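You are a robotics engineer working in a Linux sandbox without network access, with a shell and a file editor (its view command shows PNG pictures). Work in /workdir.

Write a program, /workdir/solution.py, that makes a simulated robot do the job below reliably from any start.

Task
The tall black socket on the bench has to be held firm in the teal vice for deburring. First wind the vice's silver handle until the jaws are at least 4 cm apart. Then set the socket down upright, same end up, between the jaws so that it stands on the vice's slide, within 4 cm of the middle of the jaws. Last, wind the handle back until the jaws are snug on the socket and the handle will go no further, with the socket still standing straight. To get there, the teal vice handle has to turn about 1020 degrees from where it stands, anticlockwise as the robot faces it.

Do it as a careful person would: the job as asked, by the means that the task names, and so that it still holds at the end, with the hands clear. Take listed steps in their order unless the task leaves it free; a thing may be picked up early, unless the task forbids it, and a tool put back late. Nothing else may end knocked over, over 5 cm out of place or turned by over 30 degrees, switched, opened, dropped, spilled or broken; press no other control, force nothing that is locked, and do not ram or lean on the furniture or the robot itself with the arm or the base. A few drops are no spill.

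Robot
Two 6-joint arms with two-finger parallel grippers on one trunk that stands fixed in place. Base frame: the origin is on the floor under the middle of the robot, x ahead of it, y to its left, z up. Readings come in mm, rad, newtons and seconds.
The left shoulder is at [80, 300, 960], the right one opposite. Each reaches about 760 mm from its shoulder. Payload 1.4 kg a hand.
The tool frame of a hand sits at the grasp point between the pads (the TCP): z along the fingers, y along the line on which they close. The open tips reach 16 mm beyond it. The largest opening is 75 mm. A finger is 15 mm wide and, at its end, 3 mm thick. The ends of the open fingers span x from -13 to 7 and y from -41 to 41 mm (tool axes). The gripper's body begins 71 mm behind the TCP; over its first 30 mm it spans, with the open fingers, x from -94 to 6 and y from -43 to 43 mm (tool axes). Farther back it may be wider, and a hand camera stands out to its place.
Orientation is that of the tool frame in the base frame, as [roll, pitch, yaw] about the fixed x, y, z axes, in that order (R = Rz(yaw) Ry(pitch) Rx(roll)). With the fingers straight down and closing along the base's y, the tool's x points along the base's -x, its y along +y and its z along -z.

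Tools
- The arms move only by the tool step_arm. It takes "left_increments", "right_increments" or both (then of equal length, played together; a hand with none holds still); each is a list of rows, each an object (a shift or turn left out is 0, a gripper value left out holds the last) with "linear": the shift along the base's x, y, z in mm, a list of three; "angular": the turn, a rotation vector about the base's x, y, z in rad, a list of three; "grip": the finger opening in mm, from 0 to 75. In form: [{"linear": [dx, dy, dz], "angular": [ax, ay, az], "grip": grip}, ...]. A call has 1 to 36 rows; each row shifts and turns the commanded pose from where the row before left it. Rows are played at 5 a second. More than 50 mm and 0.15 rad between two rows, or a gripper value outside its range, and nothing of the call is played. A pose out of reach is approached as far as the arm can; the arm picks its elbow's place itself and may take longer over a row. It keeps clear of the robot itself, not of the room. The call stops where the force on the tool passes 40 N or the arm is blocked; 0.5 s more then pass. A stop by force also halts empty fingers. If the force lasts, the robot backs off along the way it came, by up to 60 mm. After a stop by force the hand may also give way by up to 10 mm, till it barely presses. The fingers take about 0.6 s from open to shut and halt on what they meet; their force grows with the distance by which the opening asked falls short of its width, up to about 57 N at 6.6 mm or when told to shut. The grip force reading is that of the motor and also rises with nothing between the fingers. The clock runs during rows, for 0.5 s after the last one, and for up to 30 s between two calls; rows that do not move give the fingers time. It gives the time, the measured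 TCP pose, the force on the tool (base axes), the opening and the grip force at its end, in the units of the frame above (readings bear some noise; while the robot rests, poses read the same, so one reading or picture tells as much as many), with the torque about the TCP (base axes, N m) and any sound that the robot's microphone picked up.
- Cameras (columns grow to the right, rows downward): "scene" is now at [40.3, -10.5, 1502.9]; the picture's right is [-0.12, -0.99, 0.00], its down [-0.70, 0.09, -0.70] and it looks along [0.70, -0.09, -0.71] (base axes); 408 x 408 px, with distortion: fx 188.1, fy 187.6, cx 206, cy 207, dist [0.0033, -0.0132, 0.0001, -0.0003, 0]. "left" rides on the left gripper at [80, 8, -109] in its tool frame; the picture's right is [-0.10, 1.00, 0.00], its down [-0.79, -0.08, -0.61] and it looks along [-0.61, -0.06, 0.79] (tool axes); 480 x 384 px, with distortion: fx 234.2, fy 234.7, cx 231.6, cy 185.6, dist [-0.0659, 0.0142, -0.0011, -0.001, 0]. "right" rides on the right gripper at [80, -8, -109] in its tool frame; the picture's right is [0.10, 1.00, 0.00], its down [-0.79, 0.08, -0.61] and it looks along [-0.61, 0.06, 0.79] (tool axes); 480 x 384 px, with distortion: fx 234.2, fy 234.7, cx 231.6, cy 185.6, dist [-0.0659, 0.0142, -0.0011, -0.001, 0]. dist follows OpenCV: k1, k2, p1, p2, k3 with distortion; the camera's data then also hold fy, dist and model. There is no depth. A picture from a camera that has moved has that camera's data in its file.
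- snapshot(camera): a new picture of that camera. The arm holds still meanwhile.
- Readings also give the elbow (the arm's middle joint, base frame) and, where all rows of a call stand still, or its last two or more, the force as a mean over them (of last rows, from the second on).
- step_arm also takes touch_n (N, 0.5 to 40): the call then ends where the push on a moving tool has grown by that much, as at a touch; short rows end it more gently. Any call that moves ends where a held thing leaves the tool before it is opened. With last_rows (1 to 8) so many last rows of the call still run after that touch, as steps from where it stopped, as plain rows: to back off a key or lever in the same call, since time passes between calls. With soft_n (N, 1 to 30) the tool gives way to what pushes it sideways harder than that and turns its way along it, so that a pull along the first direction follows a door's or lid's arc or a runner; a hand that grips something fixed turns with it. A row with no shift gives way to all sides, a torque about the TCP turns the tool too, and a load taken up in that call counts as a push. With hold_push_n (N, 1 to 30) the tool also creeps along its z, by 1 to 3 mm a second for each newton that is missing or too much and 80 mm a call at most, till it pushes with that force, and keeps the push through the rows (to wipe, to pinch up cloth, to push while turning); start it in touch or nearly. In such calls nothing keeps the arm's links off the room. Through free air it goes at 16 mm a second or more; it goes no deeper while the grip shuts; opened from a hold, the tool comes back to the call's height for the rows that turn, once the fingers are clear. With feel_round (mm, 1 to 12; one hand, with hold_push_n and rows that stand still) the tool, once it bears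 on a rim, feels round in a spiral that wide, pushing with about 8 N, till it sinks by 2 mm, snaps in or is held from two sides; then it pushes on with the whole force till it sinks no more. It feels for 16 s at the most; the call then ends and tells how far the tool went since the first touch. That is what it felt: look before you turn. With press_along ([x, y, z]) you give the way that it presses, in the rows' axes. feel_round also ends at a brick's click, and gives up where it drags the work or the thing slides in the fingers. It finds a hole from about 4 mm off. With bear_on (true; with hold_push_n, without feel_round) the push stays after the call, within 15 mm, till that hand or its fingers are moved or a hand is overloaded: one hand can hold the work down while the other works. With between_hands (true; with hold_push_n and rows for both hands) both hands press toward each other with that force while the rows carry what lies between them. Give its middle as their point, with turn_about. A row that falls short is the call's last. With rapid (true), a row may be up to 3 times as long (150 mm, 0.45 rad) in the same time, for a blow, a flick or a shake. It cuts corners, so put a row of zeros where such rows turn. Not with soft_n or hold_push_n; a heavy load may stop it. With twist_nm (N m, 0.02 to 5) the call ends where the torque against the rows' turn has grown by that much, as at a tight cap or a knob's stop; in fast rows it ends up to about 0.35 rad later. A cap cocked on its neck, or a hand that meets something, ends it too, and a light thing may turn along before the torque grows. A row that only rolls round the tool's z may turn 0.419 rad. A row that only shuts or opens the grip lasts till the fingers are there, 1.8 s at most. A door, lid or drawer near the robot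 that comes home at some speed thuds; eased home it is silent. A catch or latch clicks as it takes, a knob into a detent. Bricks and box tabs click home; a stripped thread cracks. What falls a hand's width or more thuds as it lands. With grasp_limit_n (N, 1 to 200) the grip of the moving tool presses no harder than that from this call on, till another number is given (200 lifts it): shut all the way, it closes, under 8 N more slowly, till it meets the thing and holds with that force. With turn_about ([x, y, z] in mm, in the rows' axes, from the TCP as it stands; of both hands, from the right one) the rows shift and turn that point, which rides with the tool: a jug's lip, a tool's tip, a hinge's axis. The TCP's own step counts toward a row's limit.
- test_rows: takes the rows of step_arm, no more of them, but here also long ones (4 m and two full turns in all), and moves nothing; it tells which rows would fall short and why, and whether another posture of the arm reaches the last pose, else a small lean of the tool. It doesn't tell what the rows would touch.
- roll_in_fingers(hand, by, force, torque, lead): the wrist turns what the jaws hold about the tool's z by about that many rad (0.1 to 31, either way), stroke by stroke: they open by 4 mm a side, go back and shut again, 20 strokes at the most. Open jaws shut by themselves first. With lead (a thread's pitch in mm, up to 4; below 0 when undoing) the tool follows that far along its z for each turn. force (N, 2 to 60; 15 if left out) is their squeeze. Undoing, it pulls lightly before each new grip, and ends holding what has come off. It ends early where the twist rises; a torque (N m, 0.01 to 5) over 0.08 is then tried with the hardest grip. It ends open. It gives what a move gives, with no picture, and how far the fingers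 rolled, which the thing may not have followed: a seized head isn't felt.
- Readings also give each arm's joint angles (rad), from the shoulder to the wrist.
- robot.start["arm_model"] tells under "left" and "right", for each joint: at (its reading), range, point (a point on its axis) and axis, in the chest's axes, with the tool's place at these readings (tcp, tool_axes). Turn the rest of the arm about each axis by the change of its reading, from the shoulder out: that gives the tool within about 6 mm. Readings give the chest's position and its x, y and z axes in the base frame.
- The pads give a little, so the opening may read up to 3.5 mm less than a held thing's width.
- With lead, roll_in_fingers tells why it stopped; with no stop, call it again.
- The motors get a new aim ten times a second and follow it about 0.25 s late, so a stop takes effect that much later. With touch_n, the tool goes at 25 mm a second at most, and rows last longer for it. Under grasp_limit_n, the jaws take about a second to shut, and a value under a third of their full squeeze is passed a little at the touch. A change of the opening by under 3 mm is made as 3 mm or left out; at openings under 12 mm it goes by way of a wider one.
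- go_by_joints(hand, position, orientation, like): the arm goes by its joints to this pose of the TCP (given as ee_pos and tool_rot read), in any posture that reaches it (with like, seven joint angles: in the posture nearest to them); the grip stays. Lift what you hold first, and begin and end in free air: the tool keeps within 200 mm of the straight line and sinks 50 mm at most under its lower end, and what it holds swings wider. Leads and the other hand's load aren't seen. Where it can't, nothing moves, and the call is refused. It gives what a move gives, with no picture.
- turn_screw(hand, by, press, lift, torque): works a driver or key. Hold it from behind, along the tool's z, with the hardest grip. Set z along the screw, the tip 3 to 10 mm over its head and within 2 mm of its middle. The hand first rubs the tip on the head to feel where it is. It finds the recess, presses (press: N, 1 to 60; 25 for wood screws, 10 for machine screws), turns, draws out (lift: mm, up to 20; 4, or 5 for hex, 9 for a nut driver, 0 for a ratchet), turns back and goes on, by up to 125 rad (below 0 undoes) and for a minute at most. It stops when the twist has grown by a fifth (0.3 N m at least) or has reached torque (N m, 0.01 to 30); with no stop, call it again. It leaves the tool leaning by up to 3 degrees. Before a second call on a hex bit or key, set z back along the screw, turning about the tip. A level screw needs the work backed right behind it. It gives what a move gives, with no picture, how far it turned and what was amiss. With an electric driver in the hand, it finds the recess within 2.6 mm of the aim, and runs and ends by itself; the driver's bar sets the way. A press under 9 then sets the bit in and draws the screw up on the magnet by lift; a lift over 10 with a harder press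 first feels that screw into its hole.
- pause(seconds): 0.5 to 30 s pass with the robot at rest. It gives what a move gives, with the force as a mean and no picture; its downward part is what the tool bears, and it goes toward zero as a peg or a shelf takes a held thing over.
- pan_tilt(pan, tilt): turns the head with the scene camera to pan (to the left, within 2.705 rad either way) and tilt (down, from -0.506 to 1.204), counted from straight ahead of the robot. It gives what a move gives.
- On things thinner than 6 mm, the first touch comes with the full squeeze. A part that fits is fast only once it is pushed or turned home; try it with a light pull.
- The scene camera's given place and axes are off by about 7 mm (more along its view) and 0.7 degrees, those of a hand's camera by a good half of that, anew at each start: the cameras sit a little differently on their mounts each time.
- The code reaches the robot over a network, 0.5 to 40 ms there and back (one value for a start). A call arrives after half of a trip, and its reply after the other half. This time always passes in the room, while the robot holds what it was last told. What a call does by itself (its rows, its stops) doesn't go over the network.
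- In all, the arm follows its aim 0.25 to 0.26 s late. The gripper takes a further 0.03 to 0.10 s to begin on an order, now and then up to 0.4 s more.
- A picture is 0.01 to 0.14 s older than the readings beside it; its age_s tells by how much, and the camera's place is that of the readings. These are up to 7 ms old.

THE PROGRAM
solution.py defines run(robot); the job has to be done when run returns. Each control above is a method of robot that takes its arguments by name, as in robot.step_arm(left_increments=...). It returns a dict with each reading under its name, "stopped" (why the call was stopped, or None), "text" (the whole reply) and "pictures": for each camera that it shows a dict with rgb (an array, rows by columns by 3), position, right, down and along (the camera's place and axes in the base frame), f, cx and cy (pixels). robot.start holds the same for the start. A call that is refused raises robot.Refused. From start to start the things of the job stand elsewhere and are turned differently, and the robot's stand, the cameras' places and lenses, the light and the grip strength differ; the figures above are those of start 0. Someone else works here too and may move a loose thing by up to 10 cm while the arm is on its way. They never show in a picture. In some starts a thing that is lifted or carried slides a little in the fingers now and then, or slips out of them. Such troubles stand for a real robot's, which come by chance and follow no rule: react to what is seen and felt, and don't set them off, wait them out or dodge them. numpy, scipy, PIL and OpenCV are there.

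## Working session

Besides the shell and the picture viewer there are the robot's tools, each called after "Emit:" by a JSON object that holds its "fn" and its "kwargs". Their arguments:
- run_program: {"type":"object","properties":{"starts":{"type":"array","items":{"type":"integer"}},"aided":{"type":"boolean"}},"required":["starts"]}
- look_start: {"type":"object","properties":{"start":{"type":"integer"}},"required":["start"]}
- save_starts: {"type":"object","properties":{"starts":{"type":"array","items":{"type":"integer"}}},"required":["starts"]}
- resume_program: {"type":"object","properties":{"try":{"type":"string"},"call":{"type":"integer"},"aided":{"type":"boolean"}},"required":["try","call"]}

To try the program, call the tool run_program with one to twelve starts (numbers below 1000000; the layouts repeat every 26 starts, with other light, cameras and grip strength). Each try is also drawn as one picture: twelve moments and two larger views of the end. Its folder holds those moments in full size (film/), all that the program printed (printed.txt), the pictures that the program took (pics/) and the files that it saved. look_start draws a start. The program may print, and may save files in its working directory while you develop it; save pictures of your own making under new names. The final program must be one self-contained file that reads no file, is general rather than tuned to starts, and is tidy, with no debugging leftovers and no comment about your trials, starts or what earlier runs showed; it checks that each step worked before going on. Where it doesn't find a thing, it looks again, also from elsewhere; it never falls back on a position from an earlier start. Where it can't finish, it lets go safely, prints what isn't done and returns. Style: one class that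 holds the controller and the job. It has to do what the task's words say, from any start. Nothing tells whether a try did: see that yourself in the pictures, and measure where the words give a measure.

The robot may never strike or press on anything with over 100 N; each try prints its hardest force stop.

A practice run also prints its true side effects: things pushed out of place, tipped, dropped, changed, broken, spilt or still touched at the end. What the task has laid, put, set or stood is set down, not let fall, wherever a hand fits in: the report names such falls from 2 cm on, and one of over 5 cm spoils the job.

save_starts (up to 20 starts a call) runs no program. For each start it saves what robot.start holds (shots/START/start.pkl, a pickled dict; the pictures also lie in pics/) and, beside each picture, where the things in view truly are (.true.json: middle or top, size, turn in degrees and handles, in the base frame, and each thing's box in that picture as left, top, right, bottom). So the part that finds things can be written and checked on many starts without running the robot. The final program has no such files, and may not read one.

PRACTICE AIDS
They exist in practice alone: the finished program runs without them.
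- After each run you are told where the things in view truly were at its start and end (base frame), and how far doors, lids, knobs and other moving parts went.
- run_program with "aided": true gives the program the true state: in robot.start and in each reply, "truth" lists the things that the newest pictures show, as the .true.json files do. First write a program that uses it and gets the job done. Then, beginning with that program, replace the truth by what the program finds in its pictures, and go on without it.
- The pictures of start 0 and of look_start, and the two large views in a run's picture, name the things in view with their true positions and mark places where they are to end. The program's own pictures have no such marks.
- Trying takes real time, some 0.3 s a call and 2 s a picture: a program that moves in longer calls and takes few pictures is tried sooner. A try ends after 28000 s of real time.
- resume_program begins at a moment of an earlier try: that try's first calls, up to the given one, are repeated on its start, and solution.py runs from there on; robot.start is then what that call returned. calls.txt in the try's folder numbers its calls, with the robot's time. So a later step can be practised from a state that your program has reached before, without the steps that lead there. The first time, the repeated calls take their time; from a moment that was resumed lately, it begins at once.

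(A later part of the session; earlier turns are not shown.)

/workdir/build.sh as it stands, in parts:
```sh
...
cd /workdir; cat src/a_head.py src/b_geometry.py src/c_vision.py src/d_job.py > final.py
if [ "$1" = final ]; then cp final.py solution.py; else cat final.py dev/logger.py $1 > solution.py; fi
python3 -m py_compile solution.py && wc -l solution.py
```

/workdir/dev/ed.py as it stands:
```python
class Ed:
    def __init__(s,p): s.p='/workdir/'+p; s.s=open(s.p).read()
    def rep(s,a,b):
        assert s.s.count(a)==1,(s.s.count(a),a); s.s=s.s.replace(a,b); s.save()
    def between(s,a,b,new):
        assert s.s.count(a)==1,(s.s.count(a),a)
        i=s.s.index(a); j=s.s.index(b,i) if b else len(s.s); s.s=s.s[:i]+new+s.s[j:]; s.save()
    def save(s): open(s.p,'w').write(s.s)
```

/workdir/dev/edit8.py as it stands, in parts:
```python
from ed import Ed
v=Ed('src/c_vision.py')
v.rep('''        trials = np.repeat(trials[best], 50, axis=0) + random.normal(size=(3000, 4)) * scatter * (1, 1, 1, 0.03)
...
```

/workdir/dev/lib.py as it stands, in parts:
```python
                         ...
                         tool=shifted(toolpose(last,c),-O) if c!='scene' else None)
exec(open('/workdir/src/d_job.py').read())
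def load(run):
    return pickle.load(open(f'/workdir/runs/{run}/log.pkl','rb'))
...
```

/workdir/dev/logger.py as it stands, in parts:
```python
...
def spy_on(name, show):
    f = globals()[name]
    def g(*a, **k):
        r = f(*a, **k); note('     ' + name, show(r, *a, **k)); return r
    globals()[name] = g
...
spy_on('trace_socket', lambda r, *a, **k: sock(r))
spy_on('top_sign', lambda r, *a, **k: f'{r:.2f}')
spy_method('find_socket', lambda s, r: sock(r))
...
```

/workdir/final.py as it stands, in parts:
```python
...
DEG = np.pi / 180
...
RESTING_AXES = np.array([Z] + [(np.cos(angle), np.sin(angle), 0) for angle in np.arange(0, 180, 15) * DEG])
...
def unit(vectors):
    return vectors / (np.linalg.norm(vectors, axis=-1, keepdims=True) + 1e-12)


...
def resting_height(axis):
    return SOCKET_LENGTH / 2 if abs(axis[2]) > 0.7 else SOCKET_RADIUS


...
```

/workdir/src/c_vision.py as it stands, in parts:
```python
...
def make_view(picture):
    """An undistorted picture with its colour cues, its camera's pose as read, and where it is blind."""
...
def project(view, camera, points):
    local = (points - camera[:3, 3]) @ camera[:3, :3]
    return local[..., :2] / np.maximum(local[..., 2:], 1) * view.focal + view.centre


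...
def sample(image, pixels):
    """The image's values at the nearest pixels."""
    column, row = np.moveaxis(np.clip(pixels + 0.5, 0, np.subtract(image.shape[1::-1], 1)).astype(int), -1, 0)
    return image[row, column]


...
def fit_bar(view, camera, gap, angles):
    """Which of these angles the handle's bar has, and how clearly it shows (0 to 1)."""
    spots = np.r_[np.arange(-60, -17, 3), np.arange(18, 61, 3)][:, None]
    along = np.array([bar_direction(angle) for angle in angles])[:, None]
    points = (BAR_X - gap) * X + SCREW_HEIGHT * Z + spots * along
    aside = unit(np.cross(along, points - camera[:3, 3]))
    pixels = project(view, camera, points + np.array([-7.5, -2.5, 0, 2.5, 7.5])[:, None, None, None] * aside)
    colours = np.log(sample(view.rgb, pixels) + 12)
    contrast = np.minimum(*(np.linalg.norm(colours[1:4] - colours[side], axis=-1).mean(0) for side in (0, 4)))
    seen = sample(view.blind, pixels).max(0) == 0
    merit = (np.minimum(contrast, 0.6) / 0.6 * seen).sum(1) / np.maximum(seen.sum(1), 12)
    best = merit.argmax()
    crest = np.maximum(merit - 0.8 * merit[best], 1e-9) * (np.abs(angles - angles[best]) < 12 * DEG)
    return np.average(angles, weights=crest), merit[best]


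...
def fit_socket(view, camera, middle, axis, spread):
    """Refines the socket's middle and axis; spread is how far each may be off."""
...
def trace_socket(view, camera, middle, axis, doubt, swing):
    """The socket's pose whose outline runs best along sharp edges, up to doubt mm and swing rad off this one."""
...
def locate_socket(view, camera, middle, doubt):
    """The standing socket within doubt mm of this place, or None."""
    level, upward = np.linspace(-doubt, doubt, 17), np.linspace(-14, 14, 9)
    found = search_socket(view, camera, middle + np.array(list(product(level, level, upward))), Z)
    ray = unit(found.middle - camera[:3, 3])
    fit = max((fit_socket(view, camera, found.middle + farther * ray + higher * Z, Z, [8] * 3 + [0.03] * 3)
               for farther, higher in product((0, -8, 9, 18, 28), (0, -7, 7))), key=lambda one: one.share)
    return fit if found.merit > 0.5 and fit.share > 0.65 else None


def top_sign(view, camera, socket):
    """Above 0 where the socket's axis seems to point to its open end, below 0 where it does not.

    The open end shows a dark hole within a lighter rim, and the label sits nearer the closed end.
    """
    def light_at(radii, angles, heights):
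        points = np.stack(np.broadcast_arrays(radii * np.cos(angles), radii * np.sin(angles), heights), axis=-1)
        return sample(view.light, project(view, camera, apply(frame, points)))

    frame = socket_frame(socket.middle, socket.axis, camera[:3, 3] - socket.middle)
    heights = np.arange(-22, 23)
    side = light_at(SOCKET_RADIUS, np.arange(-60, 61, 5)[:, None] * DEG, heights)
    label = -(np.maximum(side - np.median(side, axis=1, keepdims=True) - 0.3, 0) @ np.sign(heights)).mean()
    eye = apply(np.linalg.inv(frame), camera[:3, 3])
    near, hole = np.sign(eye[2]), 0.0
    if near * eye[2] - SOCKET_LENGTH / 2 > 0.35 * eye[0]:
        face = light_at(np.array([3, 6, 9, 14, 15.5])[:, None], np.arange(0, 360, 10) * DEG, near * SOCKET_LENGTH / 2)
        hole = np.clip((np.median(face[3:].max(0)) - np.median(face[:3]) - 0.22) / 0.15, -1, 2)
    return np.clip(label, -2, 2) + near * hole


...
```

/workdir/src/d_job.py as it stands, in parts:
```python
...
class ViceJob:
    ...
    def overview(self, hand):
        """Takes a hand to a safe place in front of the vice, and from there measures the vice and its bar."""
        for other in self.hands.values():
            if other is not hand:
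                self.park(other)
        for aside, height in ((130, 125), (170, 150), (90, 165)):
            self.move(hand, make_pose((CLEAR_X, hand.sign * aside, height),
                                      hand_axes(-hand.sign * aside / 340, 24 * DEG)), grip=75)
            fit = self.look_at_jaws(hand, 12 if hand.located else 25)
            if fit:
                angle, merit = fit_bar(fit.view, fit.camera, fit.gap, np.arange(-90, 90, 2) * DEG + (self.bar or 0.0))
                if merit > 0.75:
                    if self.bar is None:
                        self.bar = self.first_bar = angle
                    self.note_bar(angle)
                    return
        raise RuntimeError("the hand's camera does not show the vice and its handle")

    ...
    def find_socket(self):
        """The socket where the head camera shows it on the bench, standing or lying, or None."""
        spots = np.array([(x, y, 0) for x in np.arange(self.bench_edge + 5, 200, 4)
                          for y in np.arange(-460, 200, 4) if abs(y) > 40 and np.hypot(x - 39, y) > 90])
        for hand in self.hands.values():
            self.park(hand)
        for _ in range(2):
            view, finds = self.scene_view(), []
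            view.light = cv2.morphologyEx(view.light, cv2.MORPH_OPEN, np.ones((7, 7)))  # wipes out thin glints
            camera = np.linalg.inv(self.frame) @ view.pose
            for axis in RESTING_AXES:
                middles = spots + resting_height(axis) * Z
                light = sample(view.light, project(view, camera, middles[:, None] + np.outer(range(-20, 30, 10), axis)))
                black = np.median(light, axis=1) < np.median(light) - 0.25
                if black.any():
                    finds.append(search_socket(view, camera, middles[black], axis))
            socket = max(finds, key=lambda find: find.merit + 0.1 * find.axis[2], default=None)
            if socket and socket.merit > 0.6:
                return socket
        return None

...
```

View /workdir/m1.png

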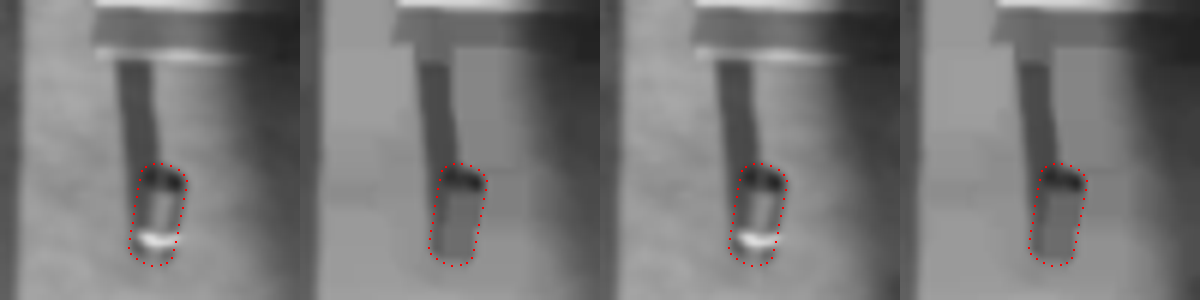

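```bash
cd /workdir/dev && python3 - <<'E'
from ed import Ed
e=Ed('src/d_job.py')
e.rep('''            camera = np.linalg.inv(self.frame) @ view.pose
            for axis in RESTING_AXES:
                middles = spots + resting_height(axis) * Z
                light = sample(view.light, project(view, camera, middles[:, None] + np.outer(range(-20, 30, 10), axis)))
                black = np.median(light, axis=1) < np.median(light) - 0.25
''','''            camera = np.linalg.inv(self.frame) @ view.pose
            bench = np.median(sample(view.light, project(view, camera, spots)))
            shade = view.light - np.maximum(bench, cv2.blur(view.light, (31, 31)))
            for axis in RESTING_AXES:
                middles = spots + resting_height(axis) * Z
                cores = project(view, camera, middles[:, None] + np.outer(range(-20, 30, 10), axis))
                black = np.median(sample(shade, cores), axis=1) < -0.25
''')
e.rep('''                angle, merit = fit_bar(fit.view, fit.camera, fit.gap, np.arange(-90, 90, 2) * DEG + (self.bar or 0.0))
                if merit > 0.75:''','''                angle, lead = fit_bar(fit.view, fit.camera, fit.gap, np.arange(-90, 90, 2) * DEG + (self.bar or 0.0))
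                if lead > 0.1:''')
e=Ed('src/c_vision.py')
e.rep('''"""Which of these angles the handle's bar has, and how clearly it shows (0 to 1)."""''','''"""Which of these angles the handle's bar has, and by how much it shows more clearly than at any other (0 to 1)."""''')
e.rep('''    return np.average(angles, weights=crest), merit[best]
''','''    others = np.abs(np.sin(angles - angles[best])) > 0.35
    return np.average(angles, weights=crest), merit[best] - merit[others].max()
''')
e.between('''    level, upward = np.linspace(-doubt, doubt, 17)''','''def top_sign''','''    found = trace_socket(view, camera, middle, Z, 2 * doubt, 0.01)
    if found.merit < 0.75 or np.abs(found.middle - middle).max() > doubt + 8:
        return None
    ray = unit(found.middle - camera[:3, 3])
    fit = max((fit_socket(view, camera, found.middle + farther * ray + higher * Z, Z, [8] * 3 + [0.03] * 3)
               for farther, higher in product((0, -8, 8), (0, -4, 4))), key=lambda one: one.share)
    return fit if fit.share > 0.55 else None


''')
E
cd ..; cat > dev/w15.py <<'E'
exec(open('dev/lib.py').read())
from multiprocessing import Pool
cv2.setNumThreads(1)
D=pickle.load(open('dev/picks2.pkl','rb')); OLD=pickle.load(open('/tmp/w11.pkl','rb'))
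def view_of(d):
    v=make_view(d.pic); v.blind=np.unpackbits(d.blind).reshape(v.blind.shape); return v
def one(a):
    i,d=a; v=view_of(d); f=locate_socket(v,d.camera,d.prior,d.doubt); g=None; off=None
    if d.k==0:
        rng=np.random.default_rng(i); t=rng.uniform(0,6.3); off=rng.uniform(20,110)*np.array([np.cos(t),np.sin(t),0]); g=locate_socket(v,d.camera,d.prior+off,d.doubt)
    return f,g,off
if __name__=='__main__':
    R=Pool(2).map(one,list(enumerate(D))); E=[]; fooled=0
    for d,(f,g,off),o in zip(D,R,OLD):
        ref=o[1] if o[2]>=o[6] else o[5]
        if not f or np.linalg.norm(f.middle-ref)>2.5 or f.share<0.72: print(d.run,d.n,d.k,f and ((f.middle-ref).round(1),round(f.share,2)),'ref share',round(max(o[2],o[6]),2))
        if f: E.append(np.linalg.norm(f.middle-ref))
        if g and np.linalg.norm(g.middle-ref)>6: fooled+=1; print('FOOLED',d.run,d.n,off.round(),(g.middle-ref).round(),round(g.share,2))
    print(np.percentile(E,[50,95,100]),'offset tests',sum(r[2] is not None for r in R),'found',sum(bool(r[1]) for r in R),'fooled',fooled)
E
export OMP_NUM_THREADS=1 OPENBLAS_NUM_THREADS=1; python3 dev/w13.py; time python3 dev/w15.py; awk 'length>120{print FILENAME": "FNR": "length}' src/*.py
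```

```text
BAD 021_start0:24 [ -84. -206.   17.] 91 (array([-105., -204.,   38.]), array([0., 0., 1.]), 0.91)
195 bad 1 [0.89 0.94 0.99]
FOOLED 021_start5 9 [ 61. -79.   0.] [ 96. -77.   7.] 0.62
FOOLED 022_start1 9 [98.  2.  0.] [107.  35.  11.] 0.56
034_start1067 97 0 (array([ 0.,  0., -0.]), np.float64(0.69)) ref share 0.69
[0.09 1.36 2.32] offset tests 58 found 20 fooled 2
real	1m3.486s
user	1m53.275s
sys	0m1.707s
```

```bash
cd /workdir/dev && python3 - <<'E'
from ed import Ed
Ed('src/c_vision.py').rep("    return fit if fit.share > 0.55 else None","    return fit if fit.share > 0.63 else None")
e=Ed('dev/logger.py')
e.rep("spy_on('top_sign'","spy_on('shows_in_jaws', lambda r, *a: f'{r}')\nspy_on('top_sign'")
E
cd .. && ./build.sh
```

```text
1388 solution.py
```

Emit:
{"fn": "run_program", "kwargs": {"starts": [119,1067,1079,1136,1073,1132], "aided": true}}

```text
start 119: the program ran to its end; ended at 398 s after 205 calls; force stops 0; side effects: none; picture: runs/043_start119/film.png
truly, at the start (base frame, mm): teal vice handle middle [533.0, 170.0, 915.0], turned to 1620.0 degrees (shut 0.0, open 2880.0); impact socket middle [610.0, -50.0, 877.0], turned -90.0 degrees; socket middle [600.0, 351.0, 859.0], turned -90.0 degrees; teal vice jaw middle [622.0, 170.0, 930.0], slid to 27.0 (shut 0.0, open 48.0)
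truly, at the end (base frame, mm): teal vice handle middle [528.0, 170.0, 915.0], turned to 1926.3 degrees (shut 0.0, open 2880.0); impact socket middle [625.0, 171.0, 974.0], turned -75.0 degrees; socket middle [441.0, 722.0, 949.0], turned -101.0 degrees; socket middle [600.0, 351.0, 859.0], turned -90.0 degrees
truly, parts that move: teal vice handle turns from 0 (shut) to 2880 (open) degrees: 1620 at the start, 1617 to 2788.6 on the way, 1926.3 at the end; teal vice jaw slides from 0 (shut) to 48 (open) mm: 27 at the start, 27 to 46.5 on the way, 32.1 at the end
The socket stands clamped in the vice.

start 1067: the program ran to its end; ended at 234 s after 116 calls; force stops 0; side effects: none; picture: runs/043_start1067/film.png
truly, at the start (base frame, mm): teal vice handle middle [633.0, 70.0, 915.0], turned to 1620.0 degrees (shut 0.0, open 2880.0); impact socket middle [710.0, -150.0, 877.0], turned -90.0 degrees; socket middle [700.0, 251.0, 859.0], turned -90.0 degrees; socket middle [541.0, 622.0, 949.0], turned -101.0 degrees; teal vice jaw middle [722.0, 70.0, 930.0], slid to 27.0 (shut 0.0, open 48.0)
truly, at the end (base frame, mm): teal vice handle middle [614.0, 70.0, 915.0], turned to 2789.1 degrees (shut 0.0, open 2880.0); impact socket middle [675.0, -69.0, 877.0], turned -83.0 degrees; socket middle [541.0, 622.0, 949.0], turned -101.0 degrees
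truly, parts that move: teal vice handle turns from 0 (shut) to 2880 (open) degrees: 1620 at the start, 1617.7 to 2789.1 on the way, 2789.1 at the end; teal vice jaw slides from 0 (shut) to 48 (open) mm: 27 at the start, 27 to 46.5 on the way, 46.5 at the end
Stopped because the socket is nowhere to be seen. Not done: stand the socket in the vice; tighten the vice.

start 1079: the program ran to its end; ended at 392 s after 208 calls; force stops 0; side effects: none; picture: runs/043_start1079/film.png
truly, at the start (base frame, mm): teal vice handle middle [533.0, 120.0, 915.0], turned to 1620.0 degrees (shut 0.0, open 2880.0); impact socket middle [610.0, -100.0, 877.0], turned -90.0 degrees; socket middle [600.0, 301.0, 859.0], turned -90.0 degrees; teal vice jaw middle [622.0, 120.0, 930.0], slid to 27.0 (shut 0.0, open 48.0)
truly, at the end (base frame, mm): teal vice handle middle [528.0, 120.0, 915.0], turned to 1925.5 degrees (shut 0.0, open 2880.0); impact socket middle [625.0, 121.0, 974.0], turned -75.0 degrees; socket middle [441.0, 672.0, 949.0], turned -101.0 degrees; socket middle [600.0, 301.0, 859.0], turned -90.0 degrees
truly, parts that move: teal vice handle turns from 0 (shut) to 2880 (open) degrees: 1620 at the start, 1617.6 to 2789.3 on the way, 1925.5 at the end; teal vice jaw slides from 0 (shut) to 48 (open) mm: 27 at the start, 27 to 46.5 on the way, 32.1 at the end
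The socket stands clamped in the vice.

start 1136: the program ran to its end; ended at 377 s after 201 calls; force stops 0; side effects: none; picture: runs/043_start1136/film.png
truly, at the start (base frame, mm): teal vice handle middle [533.0, 70.0, 915.0], turned to 1620.0 degrees (shut 0.0, open 2880.0); impact socket middle [610.0, -150.0, 877.0], turned -90.0 degrees; socket middle [600.0, 251.0, 859.0], turned -90.0 degrees; teal vice jaw middle [622.0, 70.0, 930.0], slid to 27.0 (shut 0.0, open 48.0)
truly, at the end (base frame, mm): teal vice handle middle [528.0, 70.0, 915.0], turned to 1925.7 degrees (shut 0.0, open 2880.0); impact socket middle [625.0, 72.0, 974.0], turned -75.0 degrees; socket middle [441.0, 622.0, 949.0], turned -101.0 degrees; socket middle [600.0, 251.0, 859.0], turned -90.0 degrees; hose pliers middle [463.0, 758.0, 936.0], turned -85.0 degrees
truly, parts that move: teal vice handle turns from 0 (shut) to 2880 (open) degrees: 1620 at the start, 1615.5 to 2788.6 on the way, 1925.7 at the end; teal vice jaw slides from 0 (shut) to 48 (open) mm: 27 at the start, 26.9 to 46.5 on the way, 32.1 at the end; moving half of the red hose pliers turns from 0 (shut) to 30 (open) degrees: 0 at the start, 0 to 0 on the way, 0 at the end
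The socket stands clamped in the vice.

start 1073: the program ran to its end; ended at 377 s after 195 calls; force stops 0; side effects: none; picture: runs/043_start1073/film.png
truly, at the start (base frame, mm): teal vice handle middle [533.0, 70.0, 915.0], turned to 1620.0 degrees (shut 0.0, open 2880.0); impact socket middle [610.0, -150.0, 877.0], turned -90.0 degrees; teal vice jaws top [630.0, 70.0, 937.0], turned -90.0 degrees; socket middle [600.0, 251.0, 859.0], turned -90.0 degrees; teal vice jaw middle [622.0, 70.0, 930.0], slid to 27.0 (shut 0.0, open 48.0)
truly, at the end (base frame, mm): teal vice handle middle [528.0, 70.0, 915.0], turned to 1925.8 degrees (shut 0.0, open 2880.0); impact socket middle [625.0, 72.0, 974.0], turned -75.0 degrees; teal vice jaws top [630.0, 70.0, 937.0], turned -90.0 degrees; socket middle [441.0, 622.0, 949.0], turned -101.0 degrees; socket middle [600.0, 251.0, 859.0], turned -90.0 degrees
truly, parts that move: teal vice handle turns from 0 (shut) to 2880 (open) degrees: 1620 at the start, 1620 to 2791.3 on the way, 1925.8 at the end; teal vice jaw slides from 0 (shut) to 48 (open) mm: 27 at the start, 27 to 46.5 on the way, 32.1 at the end
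The socket stands clamped in the vice.

start 1132: the program ran to its end; ended at 384 s after 203 calls; force stops 0; side effects: none; picture: runs/043_start1132/film.png
truly, at the start (base frame, mm): teal vice handle middle [533.0, 120.0, 915.0], turned to 1620.0 degrees (shut 0.0, open 2880.0); impact socket middle [610.0, -100.0, 877.0], turned -90.0 degrees; socket middle [600.0, 301.0, 859.0], turned -90.0 degrees; teal vice jaw middle [622.0, 120.0, 930.0], slid to 27.0 (shut 0.0, open 48.0)
truly, at the end (base frame, mm): teal vice handle middle [528.0, 120.0, 915.0], turned to 1926.0 degrees (shut 0.0, open 2880.0); impact socket middle [625.0, 117.0, 974.0], turned -75.0 degrees; socket middle [441.0, 672.0, 949.0], turned -101.0 degrees; socket middle [600.0, 301.0, 859.0], turned -90.0 degrees
truly, parts that move: teal vice handle turns from 0 (shut) to 2880 (open) degrees: 1620 at the start, 1617.8 to 2790.4 on the way, 1926 at the end; teal vice jaw slides from 0 (shut) to 48 (open) mm: 27 at the start, 27 to 46.5 on the way, 32.1 at the end
The socket stands clamped in the vice.
```

```bash
cd /workdir && ls && wc -l src/*.py && cat build.sh && ls dev | head -80
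```

```text
__pycache__
build.sh
dev
final.py
good_v1.py
m1.png
m2.png
pics
runs
shots
solution.py
src
src_v1
src_v2
src_v3
start0
   50 src/a_head.py
  215 src/b_geometry.py
  361 src/c_vision.py
  699 src/d_job.py
 1325 total
#!/bin/sh
cd /workdir; cat src/a_head.py src/b_geometry.py src/c_vision.py src/d_job.py > final.py
if [ "$1" = final ]; then cp final.py solution.py; else cat final.py dev/logger.py $1 > solution.py; fi
python3 -m py_compile solution.py && wc -l solution.py
base.py
e1.py
e2.py
e3.py
e4.py
e5.py
ed.py
edit1.py
edit2.py
edit3.py
edit4.py
edit5.py
edit6.py
edit7.py
edit8.py
finds.pkl
finger.pkl
fit.py
g.pkl
g2.pkl
geo.py
j1.py
k1.py
k2.py
k3.py
kin.py
lib.py
logger.py
model2.py
n2.sh
notes.sh
p1.py
p2.py
p3.py
p4.py
p5.py
picks.pkl
picks2.pkl
poses.pkl
r1.py
s1.py
s2.py
scenes.pkl
sheet.py
show.py
stands.pkl
starts.pkl
t1.py
t10.py
t11.py
t12.py
t13.py
t14.py
t15.py
t16.py
t17.py
t18.py
t19.py
t2.py
t3.py
t4.py
t5.py
t6.py
t7.py
t8.py
t9.py
tmp.py
util.py
v1.py
v10.py
v11.py
v12.py
v13.py
v14.py
v15.py
v16.py
v17.py
v18.py
v19.py
v2.py
```

```bash
cd /workdir && cat src/d_job.py
```

```text
# ---------------------------------------------------------------- the job

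class ViceJob:
    """Opens the vice, stands the socket in it and winds it tight."""

    def __init__(self, robot):
        self.robot, self.readings = robot, robot.start
        self.hands = {side: self.make_hand(side) for side in SIDES}
        self.winder = self.hands["right"]
        self.frame = self.bench_edge = None
        self.gap, self.gap_looks = None, 0
        self.bar = self.first_bar = None
        self.raisings = 0
        self.to_do = ["open the vice", "stand the socket in the vice", "tighten the vice"]

    def make_hand(self, side):
        model, chest = self.readings["arm_model"][side], np.array(self.readings["chest position"])
        arm = Record(rest=np.array(model["at"])[JOINTS], axes=unit(np.array(model["axis"])[JOINTS]),
                     points=np.array(model["point"])[JOINTS] + chest, limits=np.array(model["range"])[JOINTS],
                     tool=make_pose(model["tcp"] + chest,
                                    Rotation.from_matrix(np.transpose(model["tool_axes"])).as_matrix()))
        hand = Record(side=side, sign=SIDES[side], arm=arm, drive=np.zeros(6), trim=np.zeros(6), load=0.0,
                      body=body_points(SIDES[side]), offset=np.zeros(3), twist=np.zeros(3),
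                      located=False, parked=False, held=None)
        hand.aim = self.read_pose(hand)
        view = make_view(self.readings["pictures"][side])
        nominal = np.linalg.inv(hand.aim) @ view.pose
        mount, share = fit_mount(view, nominal, self.width(hand))
        hand.mount = mount if share > 0.4 else nominal
        return hand

    # ------------------------------------------------------------ readings and motion

    def read_pose(self, hand):
        return make_pose(self.readings[hand.side + "_ee_pos"],
                         Rotation.from_euler("xyz", self.readings[hand.side + "_tool_rot"]).as_matrix())

    def joints(self, hand):
        angles = np.array(self.readings[hand.side + "_joint angles"])[JOINTS]
        return arm_joints(hand.arm, self.read_pose(hand), angles)[0]

    def width(self, hand):
        return self.readings[hand.side + "_grip_width"]

    def tool(self, hand):
        """Where the tool is in the vice frame, going by the readings and the last look."""
        return about_roll_axis(np.linalg.inv(self.frame) @ self.read_pose(hand), hand.offset, hand.twist)

    def as_read(self, hand, pose):
        return self.frame @ about_roll_axis(pose, -hand.offset, -hand.twist)

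    def play(self, hand, rows):
        """Plays rows; tells whether they all ran."""
        for first in range(0, len(rows), 36):
            self.readings = self.robot.step_arm(**{hand.side + "_increments": rows[first:first + 36]})
            if self.readings["stopped"] or "out of reach" in self.readings["text"]:
                hand.aim = self.read_pose(hand)
                return False
        return True

    def drive(self, hand, poses, step, load=None, grip=None):
        """Leads the read pose along straight lines, aiming ahead of it by the joints' friction and give."""
        path, joints, rows = [self.read_pose(hand)], self.joints(hand), []
        for pose in poses:
            path += poses_between(path[-1], pose, step, step / 220, 1 if load is None else 4)
        for pose, hand.load in zip(path[1:], np.linspace(hand.load, hand.load if load is None else load,
                                                         len(path))[1:]):
            before, joints = joints, arm_joints(hand.arm, pose, joints)[0]
            hand.drive = np.clip(hand.drive + (joints - before) / 0.001, -1, 1)
            lever = pose[:3, :3] @ hand.held.middle if hand.held else np.zeros(3)
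            torques = hand.load * np.r_[Z, np.cross(lever, Z)] @ arm_pose(hand.arm, joints)[1] / 1000
            lead = joints + FRICTION * hand.drive + hand.trim + GIVE * torques
            goal = arm_pose(hand.arm, np.clip(lead, *(hand.arm.limits.T + ((0.01,), (-0.01,)))))[0]
            for aim in poses_between(hand.aim, goal, 42, 0.148):
                rows.append({"linear": (aim - hand.aim)[:3, 3].tolist(),
                             "angular": turn_between(hand.aim, aim).tolist()})
                hand.aim = aim
        if grip is not None:
            rows[0]["grip"] = float(grip)
        hand.goal, hand.parked = joints, False
        return self.play(hand, rows + [{}, {}])

    def move(self, hand, *poses, step=28, grip=None, within=np.inf):
        """Moves through free air by way of these poses; tells whether it got within so many mm of the last."""
        poses = [self.as_read(hand, pose) for pose in poses]
        for _ in range(4):
            if not self.drive(hand, poses, step, grip=grip):
                return False
            lag = np.clip(hand.goal - self.joints(hand), -0.012, 0.012)
            hand.trim = np.clip(hand.trim + 0.25 * lag, -0.03, 0.03)
            if np.linalg.norm((self.read_pose(hand) - arm_pose(hand.arm, hand.goal)[0])[:3, 3]) < within:
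                return True
            poses, grip = poses[-1:], None
        return False

    def press(self, hand, pose, step=28, load=None, grip=None):
        """Moves while the hand, or what it holds, touches something."""
        return self.drive(hand, [self.as_read(hand, pose)], step, load, grip)

    def set_grip(self, hand, opening):
        self.play(hand, [{"grip": float(opening)}, {}, {}])

    def withdraw(self, hand):
        """Draws a hand straight back until it is well in front of the vice and the bench."""
        pose = self.tool(hand)
        if pose[0, 3] > CLEAR_X + 15:
            self.move(hand, shifted(pose, pose[:3, 2] * (1, 1, 0) * (CLEAR_X - pose[0, 3]) / max(pose[0, 2], 0.5)))

    def park(self, hand):
        """Tucks an arm in, and only then swings it outward, clear of the shelves and of the other arm."""
        if not hand.parked:
            if hand.located:
                self.withdraw(hand)
            self.drive(hand, [arm_pose(hand.arm, joints)[0] for joints in PARKING], 28)
            hand.parked = True

    # ------------------------------------------------------------ looking

    def scene_view(self):
        return make_view(self.robot.snapshot(camera="scene")["pictures"]["scene"])

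    def survey(self):
        """Finds the vice and the bench with the head camera, turning the head if need be."""
        found = find_vice(make_view(self.readings["pictures"]["scene"]))
        for pan, tilt in ((0.0, 0.75), (0.5, 0.75), (-0.5, 0.75), (0.0, 0.5), (0.0, 1.0)):
            if found:
                break
            for hand in self.hands.values():
                self.park(hand)
            self.robot.pan_tilt(pan=pan, tilt=tilt)
            found = find_vice(self.scene_view())
        if not found:
            raise RuntimeError("the vice was not found")
        self.frame, self.gap, self.bench_edge = found.frame, found.gap, found.bench_edge

    def shapes(self, gap=None):
        return vice_solids(self.gap if gap is None else gap, self.bar, self.bench_edge)

    def hand_view(self, hand):
        view = make_view(self.robot.snapshot(camera=hand.side)["pictures"][hand.side])
        blind_to_gripper(view, hand.mount, self.width(hand))
        return view

    def look_at_vice(self, hand, doubt, gap_doubt=0.3):
        """Corrects the tool's pose, which may be off by doubt mm, from a picture of the vice."""
        view, fits = self.hand_view(hand), []
        if hand.held:
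            self.follow_held(hand, view)
        spread = [doubt] * 3 + [min(doubt / 250, 0.05)] * 3 + [gap_doubt]
        for search in (4 * doubt, 0, 8 * doubt):
            fits.append(fit_vice(view, self.tool(hand) @ hand.mount, self.gap, self.shapes, spread, search))
            if fits[-1].share > 0.75:
                break
        fit = max(fits, key=lambda one: one.share)
        if fit.share < 0.6:
            return None
        hand.offset, hand.twist = pose_gap(np.linalg.inv(self.frame) @ self.read_pose(hand),
                                           fit.camera @ np.linalg.inv(hand.mount))
        hand.located, fit.view = True, view
        return fit

    def look_at_jaws(self, hand, doubt):
        """As look_at_vice, and also refines the gap between the jaws."""
        fit = self.look_at_vice(hand, doubt, 3.0)
        if fit:
            self.gap_looks += 1
            self.gap += (fit.gap - self.gap) / self.gap_looks
        return fit

    def note_bar(self, angle):
        self.gap -= (angle - self.bar) * GAP_PER_RAD
        self.bar = angle

    def overview(self, hand):
        """Takes a hand to a safe place in front of the vice, and from there measures the vice and its bar."""
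        for other in self.hands.values():
            if other is not hand:
                self.park(other)
        for aside, height in ((130, 125), (170, 150), (90, 165)):
            self.move(hand, make_pose((CLEAR_X, hand.sign * aside, height),
                                      hand_axes(-hand.sign * aside / 340, 24 * DEG)), grip=75)
            fit = self.look_at_jaws(hand, 12 if hand.located else 25)
            if fit:
                angle, lead = fit_bar(fit.view, fit.camera, fit.gap, np.arange(-90, 90, 2) * DEG + (self.bar or 0.0))
                if lead > 0.1:
                    if self.bar is None:
                        self.bar = self.first_bar = angle
                    self.note_bar(angle)
                    return
        raise RuntimeError("the hand's camera does not show the vice and its handle")

    # ------------------------------------------------------------ the handle

    def bar_pose(self, roll, back):
        """The tool so many mm short of the bar, with the wrist's roll axis on the vice's screw."""
        axes = hand_axes(0, 0, roll)
        return make_pose((BAR_X - self.gap - back, 0, SCREW_HEIGHT) - axes @ ROLL_AXIS, axes)

    def roll(self, hand):
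        across = self.tool(hand)[:3, 0]
        return np.arctan2(across[1], -across[2])

    def face_handle(self, hand, roll):
        """Goes to the pose in front of the bar, rolling the way that the wrist allows."""
        rolls = np.linspace(self.roll(hand), roll, 3)[1:]
        return self.move(hand, *[self.bar_pose(angle, STAND_OFF) for angle in rolls])

    def wind(self, goal):
        """Winds the handle to this angle, stroke by stroke; tells whether it stuck before that."""
        hand, way, misses, gripped = self.winder, np.sign(goal - self.bar), 0, True
        self.move(hand, self.bar_pose(0, STAND_OFF + 15), grip=BAR_OPENING)
        while way * (goal - self.bar) > 7 * DEG:
            if misses > 3:
                raise RuntimeError("the handle could not be gripped")
            self.face_handle(hand, -way * np.pi / 2)
            if not self.look_at_jaws(hand, 10) or not gripped:
                self.leave_handle()
                self.move(hand, self.bar_pose(0, STAND_OFF + 15), grip=BAR_OPENING)
            roll = way * ((way * self.bar + WIDEST_ROLL) % np.pi - WIDEST_ROLL)
            self.face_handle(hand, roll)
            if self.move(hand, self.bar_pose(roll, 4), step=12):
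                self.set_grip(hand, 0)
            gripped = 5 < self.width(hand) < 14
            stuck = gripped and self.stroke(hand, roll, way * min(way * (goal - self.bar), np.pi / 2 - way * roll))
            self.press(hand, self.tool(hand), grip=BAR_OPENING)
            self.set_grip(hand, BAR_OPENING)
            self.move(hand, self.bar_pose(self.roll(hand), STAND_OFF), step=12)
            if stuck:
                return True
            misses += not gripped
        return False

    def stroke(self, hand, roll, angle):
        """Turns the gripped bar, in short steps where the jaws near the socket; tells whether it stuck."""
        way, shut, start = np.sign(angle), self.width(hand), self.bar
        done = 0.0
        while done < abs(angle):
            free = (self.gap - 2 * SOCKET_RADIUS - 1.8) / GAP_PER_RAD if way > 0 else np.inf
            done = min(done + np.clip(free, 7 * DEG, 61 * DEG), abs(angle))
            ran = self.press(hand, self.bar_pose(roll + way * done, 4))
            self.note_bar(start + self.roll(hand) - roll)
            if not ran or done - way * (self.bar - start) > TIGHT_LAG or self.width(hand) > shut + 2:
                return True
        return False

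    def open_vice(self):
        """Winds the jaws apart and leaves the bar upright, out of the way of the hand."""
        for _ in range(3):
            goal = min(self.first_bar - OPENING_TURN, self.bar - (WIDE_GAP - 1.5 - self.gap) / GAP_PER_RAD)
            goal = np.pi * np.floor(goal / np.pi + 0.05)
            if goal < self.bar - 10 * DEG:
                self.wind(goal)
                self.leave_handle()
            if self.gap > WIDE_GAP - 2 and abs(np.sin(self.bar)) < 0.25:
                return
        raise RuntimeError("the jaws do not open far enough")

    def leave_handle(self):
        self.move(self.winder, self.bar_pose(0, STAND_OFF + 15))
        self.overview(self.winder)

    # ------------------------------------------------------------ the socket

    def find_socket(self):
        """The socket where the head camera shows it on the bench, standing or lying, or None."""
        spots = np.array([(x, y, 0) for x in np.arange(self.bench_edge + 5, 200, 4)
                          for y in np.arange(-460, 200, 4) if abs(y) > 40 and np.hypot(x - 39, y) > 90])
        for hand in self.hands.values():
            self.park(hand)
        for _ in range(2):
            view, finds = self.scene_view(), []
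            view.light = cv2.morphologyEx(view.light, cv2.MORPH_OPEN, np.ones((7, 7)))  # wipes out thin glints
            camera = np.linalg.inv(self.frame) @ view.pose
            bench = np.median(sample(view.light, project(view, camera, spots)))
            shade = view.light - np.maximum(bench, cv2.blur(view.light, (31, 31)))
            for axis in RESTING_AXES:
                middles = spots + resting_height(axis) * Z
                cores = project(view, camera, middles[:, None] + np.outer(range(-20, 30, 10), axis))
                black = np.median(sample(shade, cores), axis=1) < -0.25
                if black.any():
                    finds.append(search_socket(view, camera, middles[black], axis))
            socket = max(finds, key=lambda find: find.merit + 0.1 * find.axis[2], default=None)
            if socket and socket.merit > 0.6:
                return socket
        return None

    def slot(self):
        return np.array([-1.5 - self.gap / 2, 0, SLIDE_TOP + SOCKET_LENGTH / 2])

    def heading(self, hand, point):
        """The way from the arm's base to a point, along which it reaches farthest."""
        way = point - apply(np.linalg.inv(self.frame), hand.arm.points[0]) - hand.offset
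        return np.arctan2(way[1], way[0])

    def slot_heading(self, hand):
        """The heading for the vice's slot, slanted enough for the camera to pass beside the handle."""
< truncated lines 299-405 >
... @ axes
        return make_pose(middle - axes @ hand.held.middle, axes)

    def held_at(self, hand):
        return apply(self.tool(hand), hand.held.middle)

    def carry(self, hand, *middles, heading=None, **options):
        """Moves the held socket by way of these places; tells whether it got there, still held."""
        ran = self.move(hand, *[self.carry_pose(hand, middle, heading) for middle in middles], **options)
        return ran and self.holds_socket(hand)

    def carry_to(self, hand, goal):
        """Carries the socket to a place beside the vice, over the vice if that lies between."""
        here, way = self.held_at(hand), []
        if here[1] * goal[1] < 0:
            over = np.array([-60, np.sign(goal[1]) * 90, JAW_TOP + SOCKET_LENGTH / 2 + 20])
            way = [(*here[:2], max(here[2], 120)), over * (1, -1, 1), over, (*goal[:2], max(goal[2], 120))]
        return self.carry(hand, *np.array([*way, goal]))

    def let_go(self, hand, pose):
        """Lowers the socket until its weight is taken, and opens the fingers a little."""
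        self.press(hand, pose, step=3)
        self.press(hand, shifted(pose, -Z), load=0.0)
        for more in (4, 9):
            self.set_grip(hand, 2 * SOCKET_RADIUS + more)
        hand.held = None

    def set_down(self, hand, middle, heading=None):
        """Stands the socket, held by its top, at this place and draws the hand away."""
        pose = self.carry_pose(hand, middle, heading)
        self.let_go(hand, pose)
        self.move(hand, shifted(pose, 32 * Z - 6 * pose[:3, 2]), step=8, within=7)
        self.withdraw(hand)

    def stand_on_bench(self, hand, spot):
        """Sets the held socket down at a spot on the bench; tells whether it got there."""
        if not self.carry_to(hand, spot + 25 * Z):
            return False
        self.follow_held(hand, self.hand_view(hand))
        if not self.carry(hand, spot + 10 * Z, step=8):
            return False
        self.set_down(hand, spot)
        return True

    def lowest_middle(self, hand):
        """The middle of the held socket in the vice, as low as the slide and the jaws under the fingers let it."""
        middle, shapes = self.slot(), self.shapes()
        fingers = finger_points(2 * SOCKET_RADIUS)
        while clearance(shapes, apply(self.carry_pose(hand, middle, self.slot_heading(hand)), fingers)) < 0:
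            middle = middle + Z / 2
        return middle

    def beside_slot(self, hand, distance):
        return self.lowest_middle(hand) + (0, hand.sign * distance, ENTRY_LIFT)

    def line_up(self, hand, distance, slack):
        """Brings the held socket so far from the jaws' middle, until a picture shows it in line with the slot."""
        for _ in range(5):
            if not self.carry(hand, self.beside_slot(hand, distance), heading=self.slot_heading(hand), step=10):
                return False
            if self.look_at_vice(hand, 12 if distance > 100 else 8):
                if np.all(np.abs(self.held_at(hand) - self.beside_slot(hand, distance)) < slack):
                    return True
        return False

    def insert(self, hand):
        """Brings the held socket between the jaws from the hand's own side and sets it down."""
        if not self.carry_to(hand, self.beside_slot(hand, 135)):
            return False
        for distance, slack in ((120, 15), (90, (2.5, 6, 4)), (58, (3, 8, 5)), (28, (3, 8, 5)), (0, (3, 5, 6))):
            if not self.line_up(hand, distance, slack):
                return False
        self.set_down(hand, self.lowest_middle(hand), self.slot_heading(hand))
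        return True

    def free_hand(self, hand):
        """After a carry that failed: puts the socket back if it is still held, or else lowers it where it is."""
        if self.holds_socket(hand):
            here = self.held_at(hand)
            if abs(here[1]) < 120 and here[2] < JAW_TOP:
                self.carry(hand, np.array([here[0], np.sign(here[1] + hand.sign * 20) * 135, here[2] + 5]),
                           heading=self.slot_heading(hand), step=10)
            if self.holds_socket(hand) and self.stand_on_bench(hand, hand.held.source):
                return
        while self.holds_socket(hand):
            pose = self.tool(hand)
            self.press(hand, shifted(pose, -15 * Z), step=5)
            if self.tool(hand)[2, 3] > pose[2, 3] - 6:
                self.let_go(hand, self.tool(hand))
                break
        hand.held, hand.load = None, 0.0
        self.move(hand, shifted(self.tool(hand), 30 * Z))

    def stands_in_vice(self, hand):
        """Whether the socket's top shows above the jaws, where it is when it stands on the slide."""
        for aside in (60, 30):
            self.move(hand, make_pose((-165, hand.sign * aside, 215), hand_axes(-hand.sign * aside / 150, 32 * DEG)),
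                      grip=75)
            seen = self.look_at_vice(hand, 12)
            if seen and shows_in_jaws(seen.view, seen.camera, self.gap):
                return True
        return False

    # ------------------------------------------------------------ a socket that has fallen over

    def look_from(self, hand, middle, bearing):
        """A hand camera's view of a place on the bench along this bearing, and its pose; None if out of reach."""
        shapes, axes = self.shapes(), hand_axes(bearing, 55 * DEG)
        for back in range(100, 351, 50):
            pose = make_pose((*middle[:2], 115) - back * axes[:, 2] * (1, 1, 0), axes)
            if self.ease(hand, shapes, poses_between(from_front(pose), pose, 20, 1), 90):
                arrived = self.move(hand, from_front(pose), pose, grip=75)
                seen = self.socket_view(hand)
                self.move(hand, from_front(pose))
                return seen if arrived else None
        return None

    def examine(self, middle, top):
        """The socket near this place, seen closely from several sides, with its axis toward its open end; or None.

        top is the way that the open end is expected to point.
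        """
        hand = self.hands["left" if middle[1] > 0 else "right"]
        self.overview(hand)
        standing, lying, socket = [], [], None
        for bearing in (5, 45, 25, 65, -20):
            seen = self.look_from(hand, middle, -hand.sign * bearing * DEG)
            if not seen:
                continue
            for looks, axis in ((standing, Z), (lying, X)):
                looks.append(trace_socket(*seen, np.r_[middle[:2], resting_height(axis)], axis, 35, 2.0))
                looks[-1].sign = top_sign(*seen, looks[-1])
            looks = max(standing, lying, key=lambda kind: sum(look.merit + 0.05 * look.axis[2] for look in kind))
            best = max(looks, key=lambda look: look.merit)
            sign = 2 * top @ best.axis + sum(round(look.axis @ best.axis) * look.sign for look in looks)
            socket = Record(middle=best.middle, axis=best.axis * np.sign(sign)) if best.merit > 0.75 else None
            if socket and len(looks) > 1 and abs(sign) > 1.8:
                break
        return socket

    def plan_raising(self, middle, top, tolerance):
        """A hold on the lying socket, and the tool's pose for putting it down in that hold.

        The socket is stood up if a hold allows it whose merit is within tolerance of the best;
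        if not, it is laid down where it is easier to take.
        """
        def standing(hold):
            for aside in (-165, -190, -220) if hold.stands else ():
                spot = np.array([self.bench_edge + 45, aside, SOCKET_LENGTH / 2])
                yield socket_frame(spot, Z, turn(Z * self.heading(hold.hand, spot)) @ X) @ hold.grasp, 0.0

        def lying(hold, bearing, spot):
            for way in (bearing, -bearing):
                axis = hold.end * turn(Z * (self.heading(hold.hand, spot) + way * DEG)) @ X
                for pose, risk in lying_holds(spot, axis, hold.grasp):
                    if np.linalg.norm(turn_between(hold.take, pose)) < 135 * DEG:
                        yield pose, risk

        shapes, holds = self.shapes(), []
        for hand, end, along, lean in product(self.hands.values(), (1, -1), (-20, 0, 20), (-42, -30, -15, 8, 20, 33)):
            grasp = make_pose((-8, 0, along), hand_axes(0, lean * DEG))
            for pose, risk in lying_holds(middle, end * top, grasp):
                ease = self.ease(hand, shapes, way_down(pose), LYING_OPENING, least=0.25)
                if ease:
                    holds.append(Record(hand=hand, grasp=grasp, take=pose, end=end,
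                                        stands=end > 0 and lean > 0 and along >= 0,
                                        merit=ease - risk - (abs(along) + abs(lean)) / 500))
        holds.sort(key=lambda hold: -hold.merit)
        holds = [hold for hold in holds if hold.merit > holds[0].merit - tolerance]
        spots = [np.array([self.bench_edge + 45, -250, SOCKET_RADIUS]), middle]
        for goal in [None, *product((112, 95, 135, 70, 160, 30), spots)]:
            for hold in holds:
                puts = [(self.ease(hold.hand, shapes, way_down(pose), LYING_OPENING) - 1.5 * risk, pose)
                        for pose, risk in (lying(hold, *goal) if goal else standing(hold))]
                merit, put = max(puts, key=lambda choice: choice[0], default=(0, None))
                if merit > 0.4:
                    return hold, put
        raise RuntimeError("the socket has fallen over where it cannot be reached")

    def way_across(self, hand, take, put):
        """The poses by which a hand carries the socket from one hold to another, no higher than it has to."""
        ends, shapes = [way_down(pose)[1] for pose in (take, put)], self.shapes()
        if take[1, 3] * put[1, 3] < 0:
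            over = [make_pose((-60, np.sign(pose[1, 3]) * 110, JAW_TOP + 75), put[:3, :3]) for pose in ends]
            return [ends[0], way_down(take)[0], *over, way_down(put)[0]]
        for lift in (15, 45, 75, 100):
            way = [shifted(pose, lift * Z) for pose in ends]
            if self.ease(hand, shapes, poses_between(*way, 20, 0.15), LYING_OPENING, least=0.25):
                break
        return [ends[0], *way]

    def raise_socket(self, socket):
        """Stands the lying socket up, or else lays it down where that is easier; tells which way it should point."""
        socket.middle[2] = SOCKET_RADIUS
        self.raisings += 1
        hold, put = self.plan_raising(socket.middle, socket.axis, 0.3 * self.raisings)
        hand, take = hold.hand, hold.take
        grasp = np.linalg.inv(socket_frame(socket.middle, socket.axis, -Z)) @ take
        if hand.parked:
            self.overview(hand)
        high = way_down(take)[0]
        arrived = self.move(hand, from_front(high), high, shifted(high, -45 * Z), grip=LYING_OPENING)
        for back, doubt in ((35, 20), (0, 6)):
            socket = trace_socket(*self.socket_view(hand), socket.middle, socket.axis, doubt, doubt / 80)
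            take = socket_frame(socket.middle, socket.axis, -Z) @ grasp
            arrived = arrived and socket.merit > 0.6 and self.move(hand, shifted(take, -back * take[:3, 2]), step=10)
        top = Z
        if arrived and self.grip_socket(hand, socket):
            self.move(hand, *self.way_across(hand, take, put), shifted(put, 12 * Z), step=18)
            if self.holds_socket(hand):
                top = put[:3, :3] @ hand.held.axis
                self.let_go(hand, shifted(put, -3 * Z))
        hand.held, hand.load = None, 0.0
        high, near, _ = way_down(self.tool(hand))
        self.move(hand, near, high, from_front(high), step=15)
        return top

    # ------------------------------------------------------------ the steps

    def fetch(self, middle):
        """Takes the standing socket into the vice or, if it has to change hands, nearer; tells how that ended."""
        self.overview(self.plan(middle)[0])
        hand, pitch, spot = self.plan(middle)
        if hand.parked:
            self.overview(hand)
        if self.pick(hand, middle, pitch):
            if spot is None:
                if self.insert(hand) and self.stands_in_vice(hand):
                    return "in the vice"
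            elif self.stand_on_bench(hand, spot):
                return "undisturbed"
        if hand.held:
            self.free_hand(hand)
        return "in doubt"

    def load_vice(self):
        """Brings the socket into the vice, looking for it anew whenever it is not where it was meant to be."""
        outcome, top = "undisturbed", Z
        for _ in range(16):
            socket = self.find_socket()
            if not socket:
                self.overview(self.winder)
                if self.stands_in_vice(self.winder):
                    return
                raise RuntimeError("the socket is nowhere to be seen")
            if outcome != "undisturbed" or socket.axis[2] < 0.7:
                socket = self.examine(socket.middle, top) or (socket if socket.axis[2] > 0.7 else None)
            outcome, top = "in doubt", Z
            if not socket:
                continue
            if socket.axis[2] < -0.7:
                raise RuntimeError("the socket stands on its open end")
            if socket.axis[2] < 0.7:
                top = self.raise_socket(socket)
            else:
                outcome = self.fetch(np.r_[socket.middle[:2], SOCKET_LENGTH / 2])
            if outcome == "in the vice":
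                return
        raise RuntimeError("the socket could not be brought into the vice")

    def close_vice(self):
        """Winds the jaws onto the socket until the handle sticks."""
        self.overview(self.winder)
        for _ in range(3):
            stuck = self.wind(self.bar + (self.gap - 2 * SOCKET_RADIUS + 3) / GAP_PER_RAD)
            if not stuck or self.gap < 2 * SOCKET_RADIUS + 2:
                break
        self.move(self.winder, self.bar_pose(0, STAND_OFF + 15))
        if not stuck or self.gap >= 2 * SOCKET_RADIUS + 2:
            raise RuntimeError("the jaws do not come up against the socket")
        self.withdraw(self.winder)
        if not self.stands_in_vice(self.winder):
            raise RuntimeError("the socket is not seen standing in the vice")

    def run(self):
        try:
            self.survey()
            self.overview(self.winder)
            for step in (self.open_vice, self.load_vice, self.close_vice):
                step()
                self.to_do.pop(0)
        except (RuntimeError, self.robot.Refused) as trouble:
            print(f"Stopped because {trouble}. Not done: {'; '.join(self.to_do)}.")
        else:
            print("The socket stands clamped in the vice.")
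        for hand in self.hands.values():
            if hand.held:
                self.free_hand(hand)
            if self.width(hand) < BAR_OPENING - 5:
                self.set_grip(hand, BAR_OPENING)
            self.park(hand)


def run(robot):
    ViceJob(robot).run()
```

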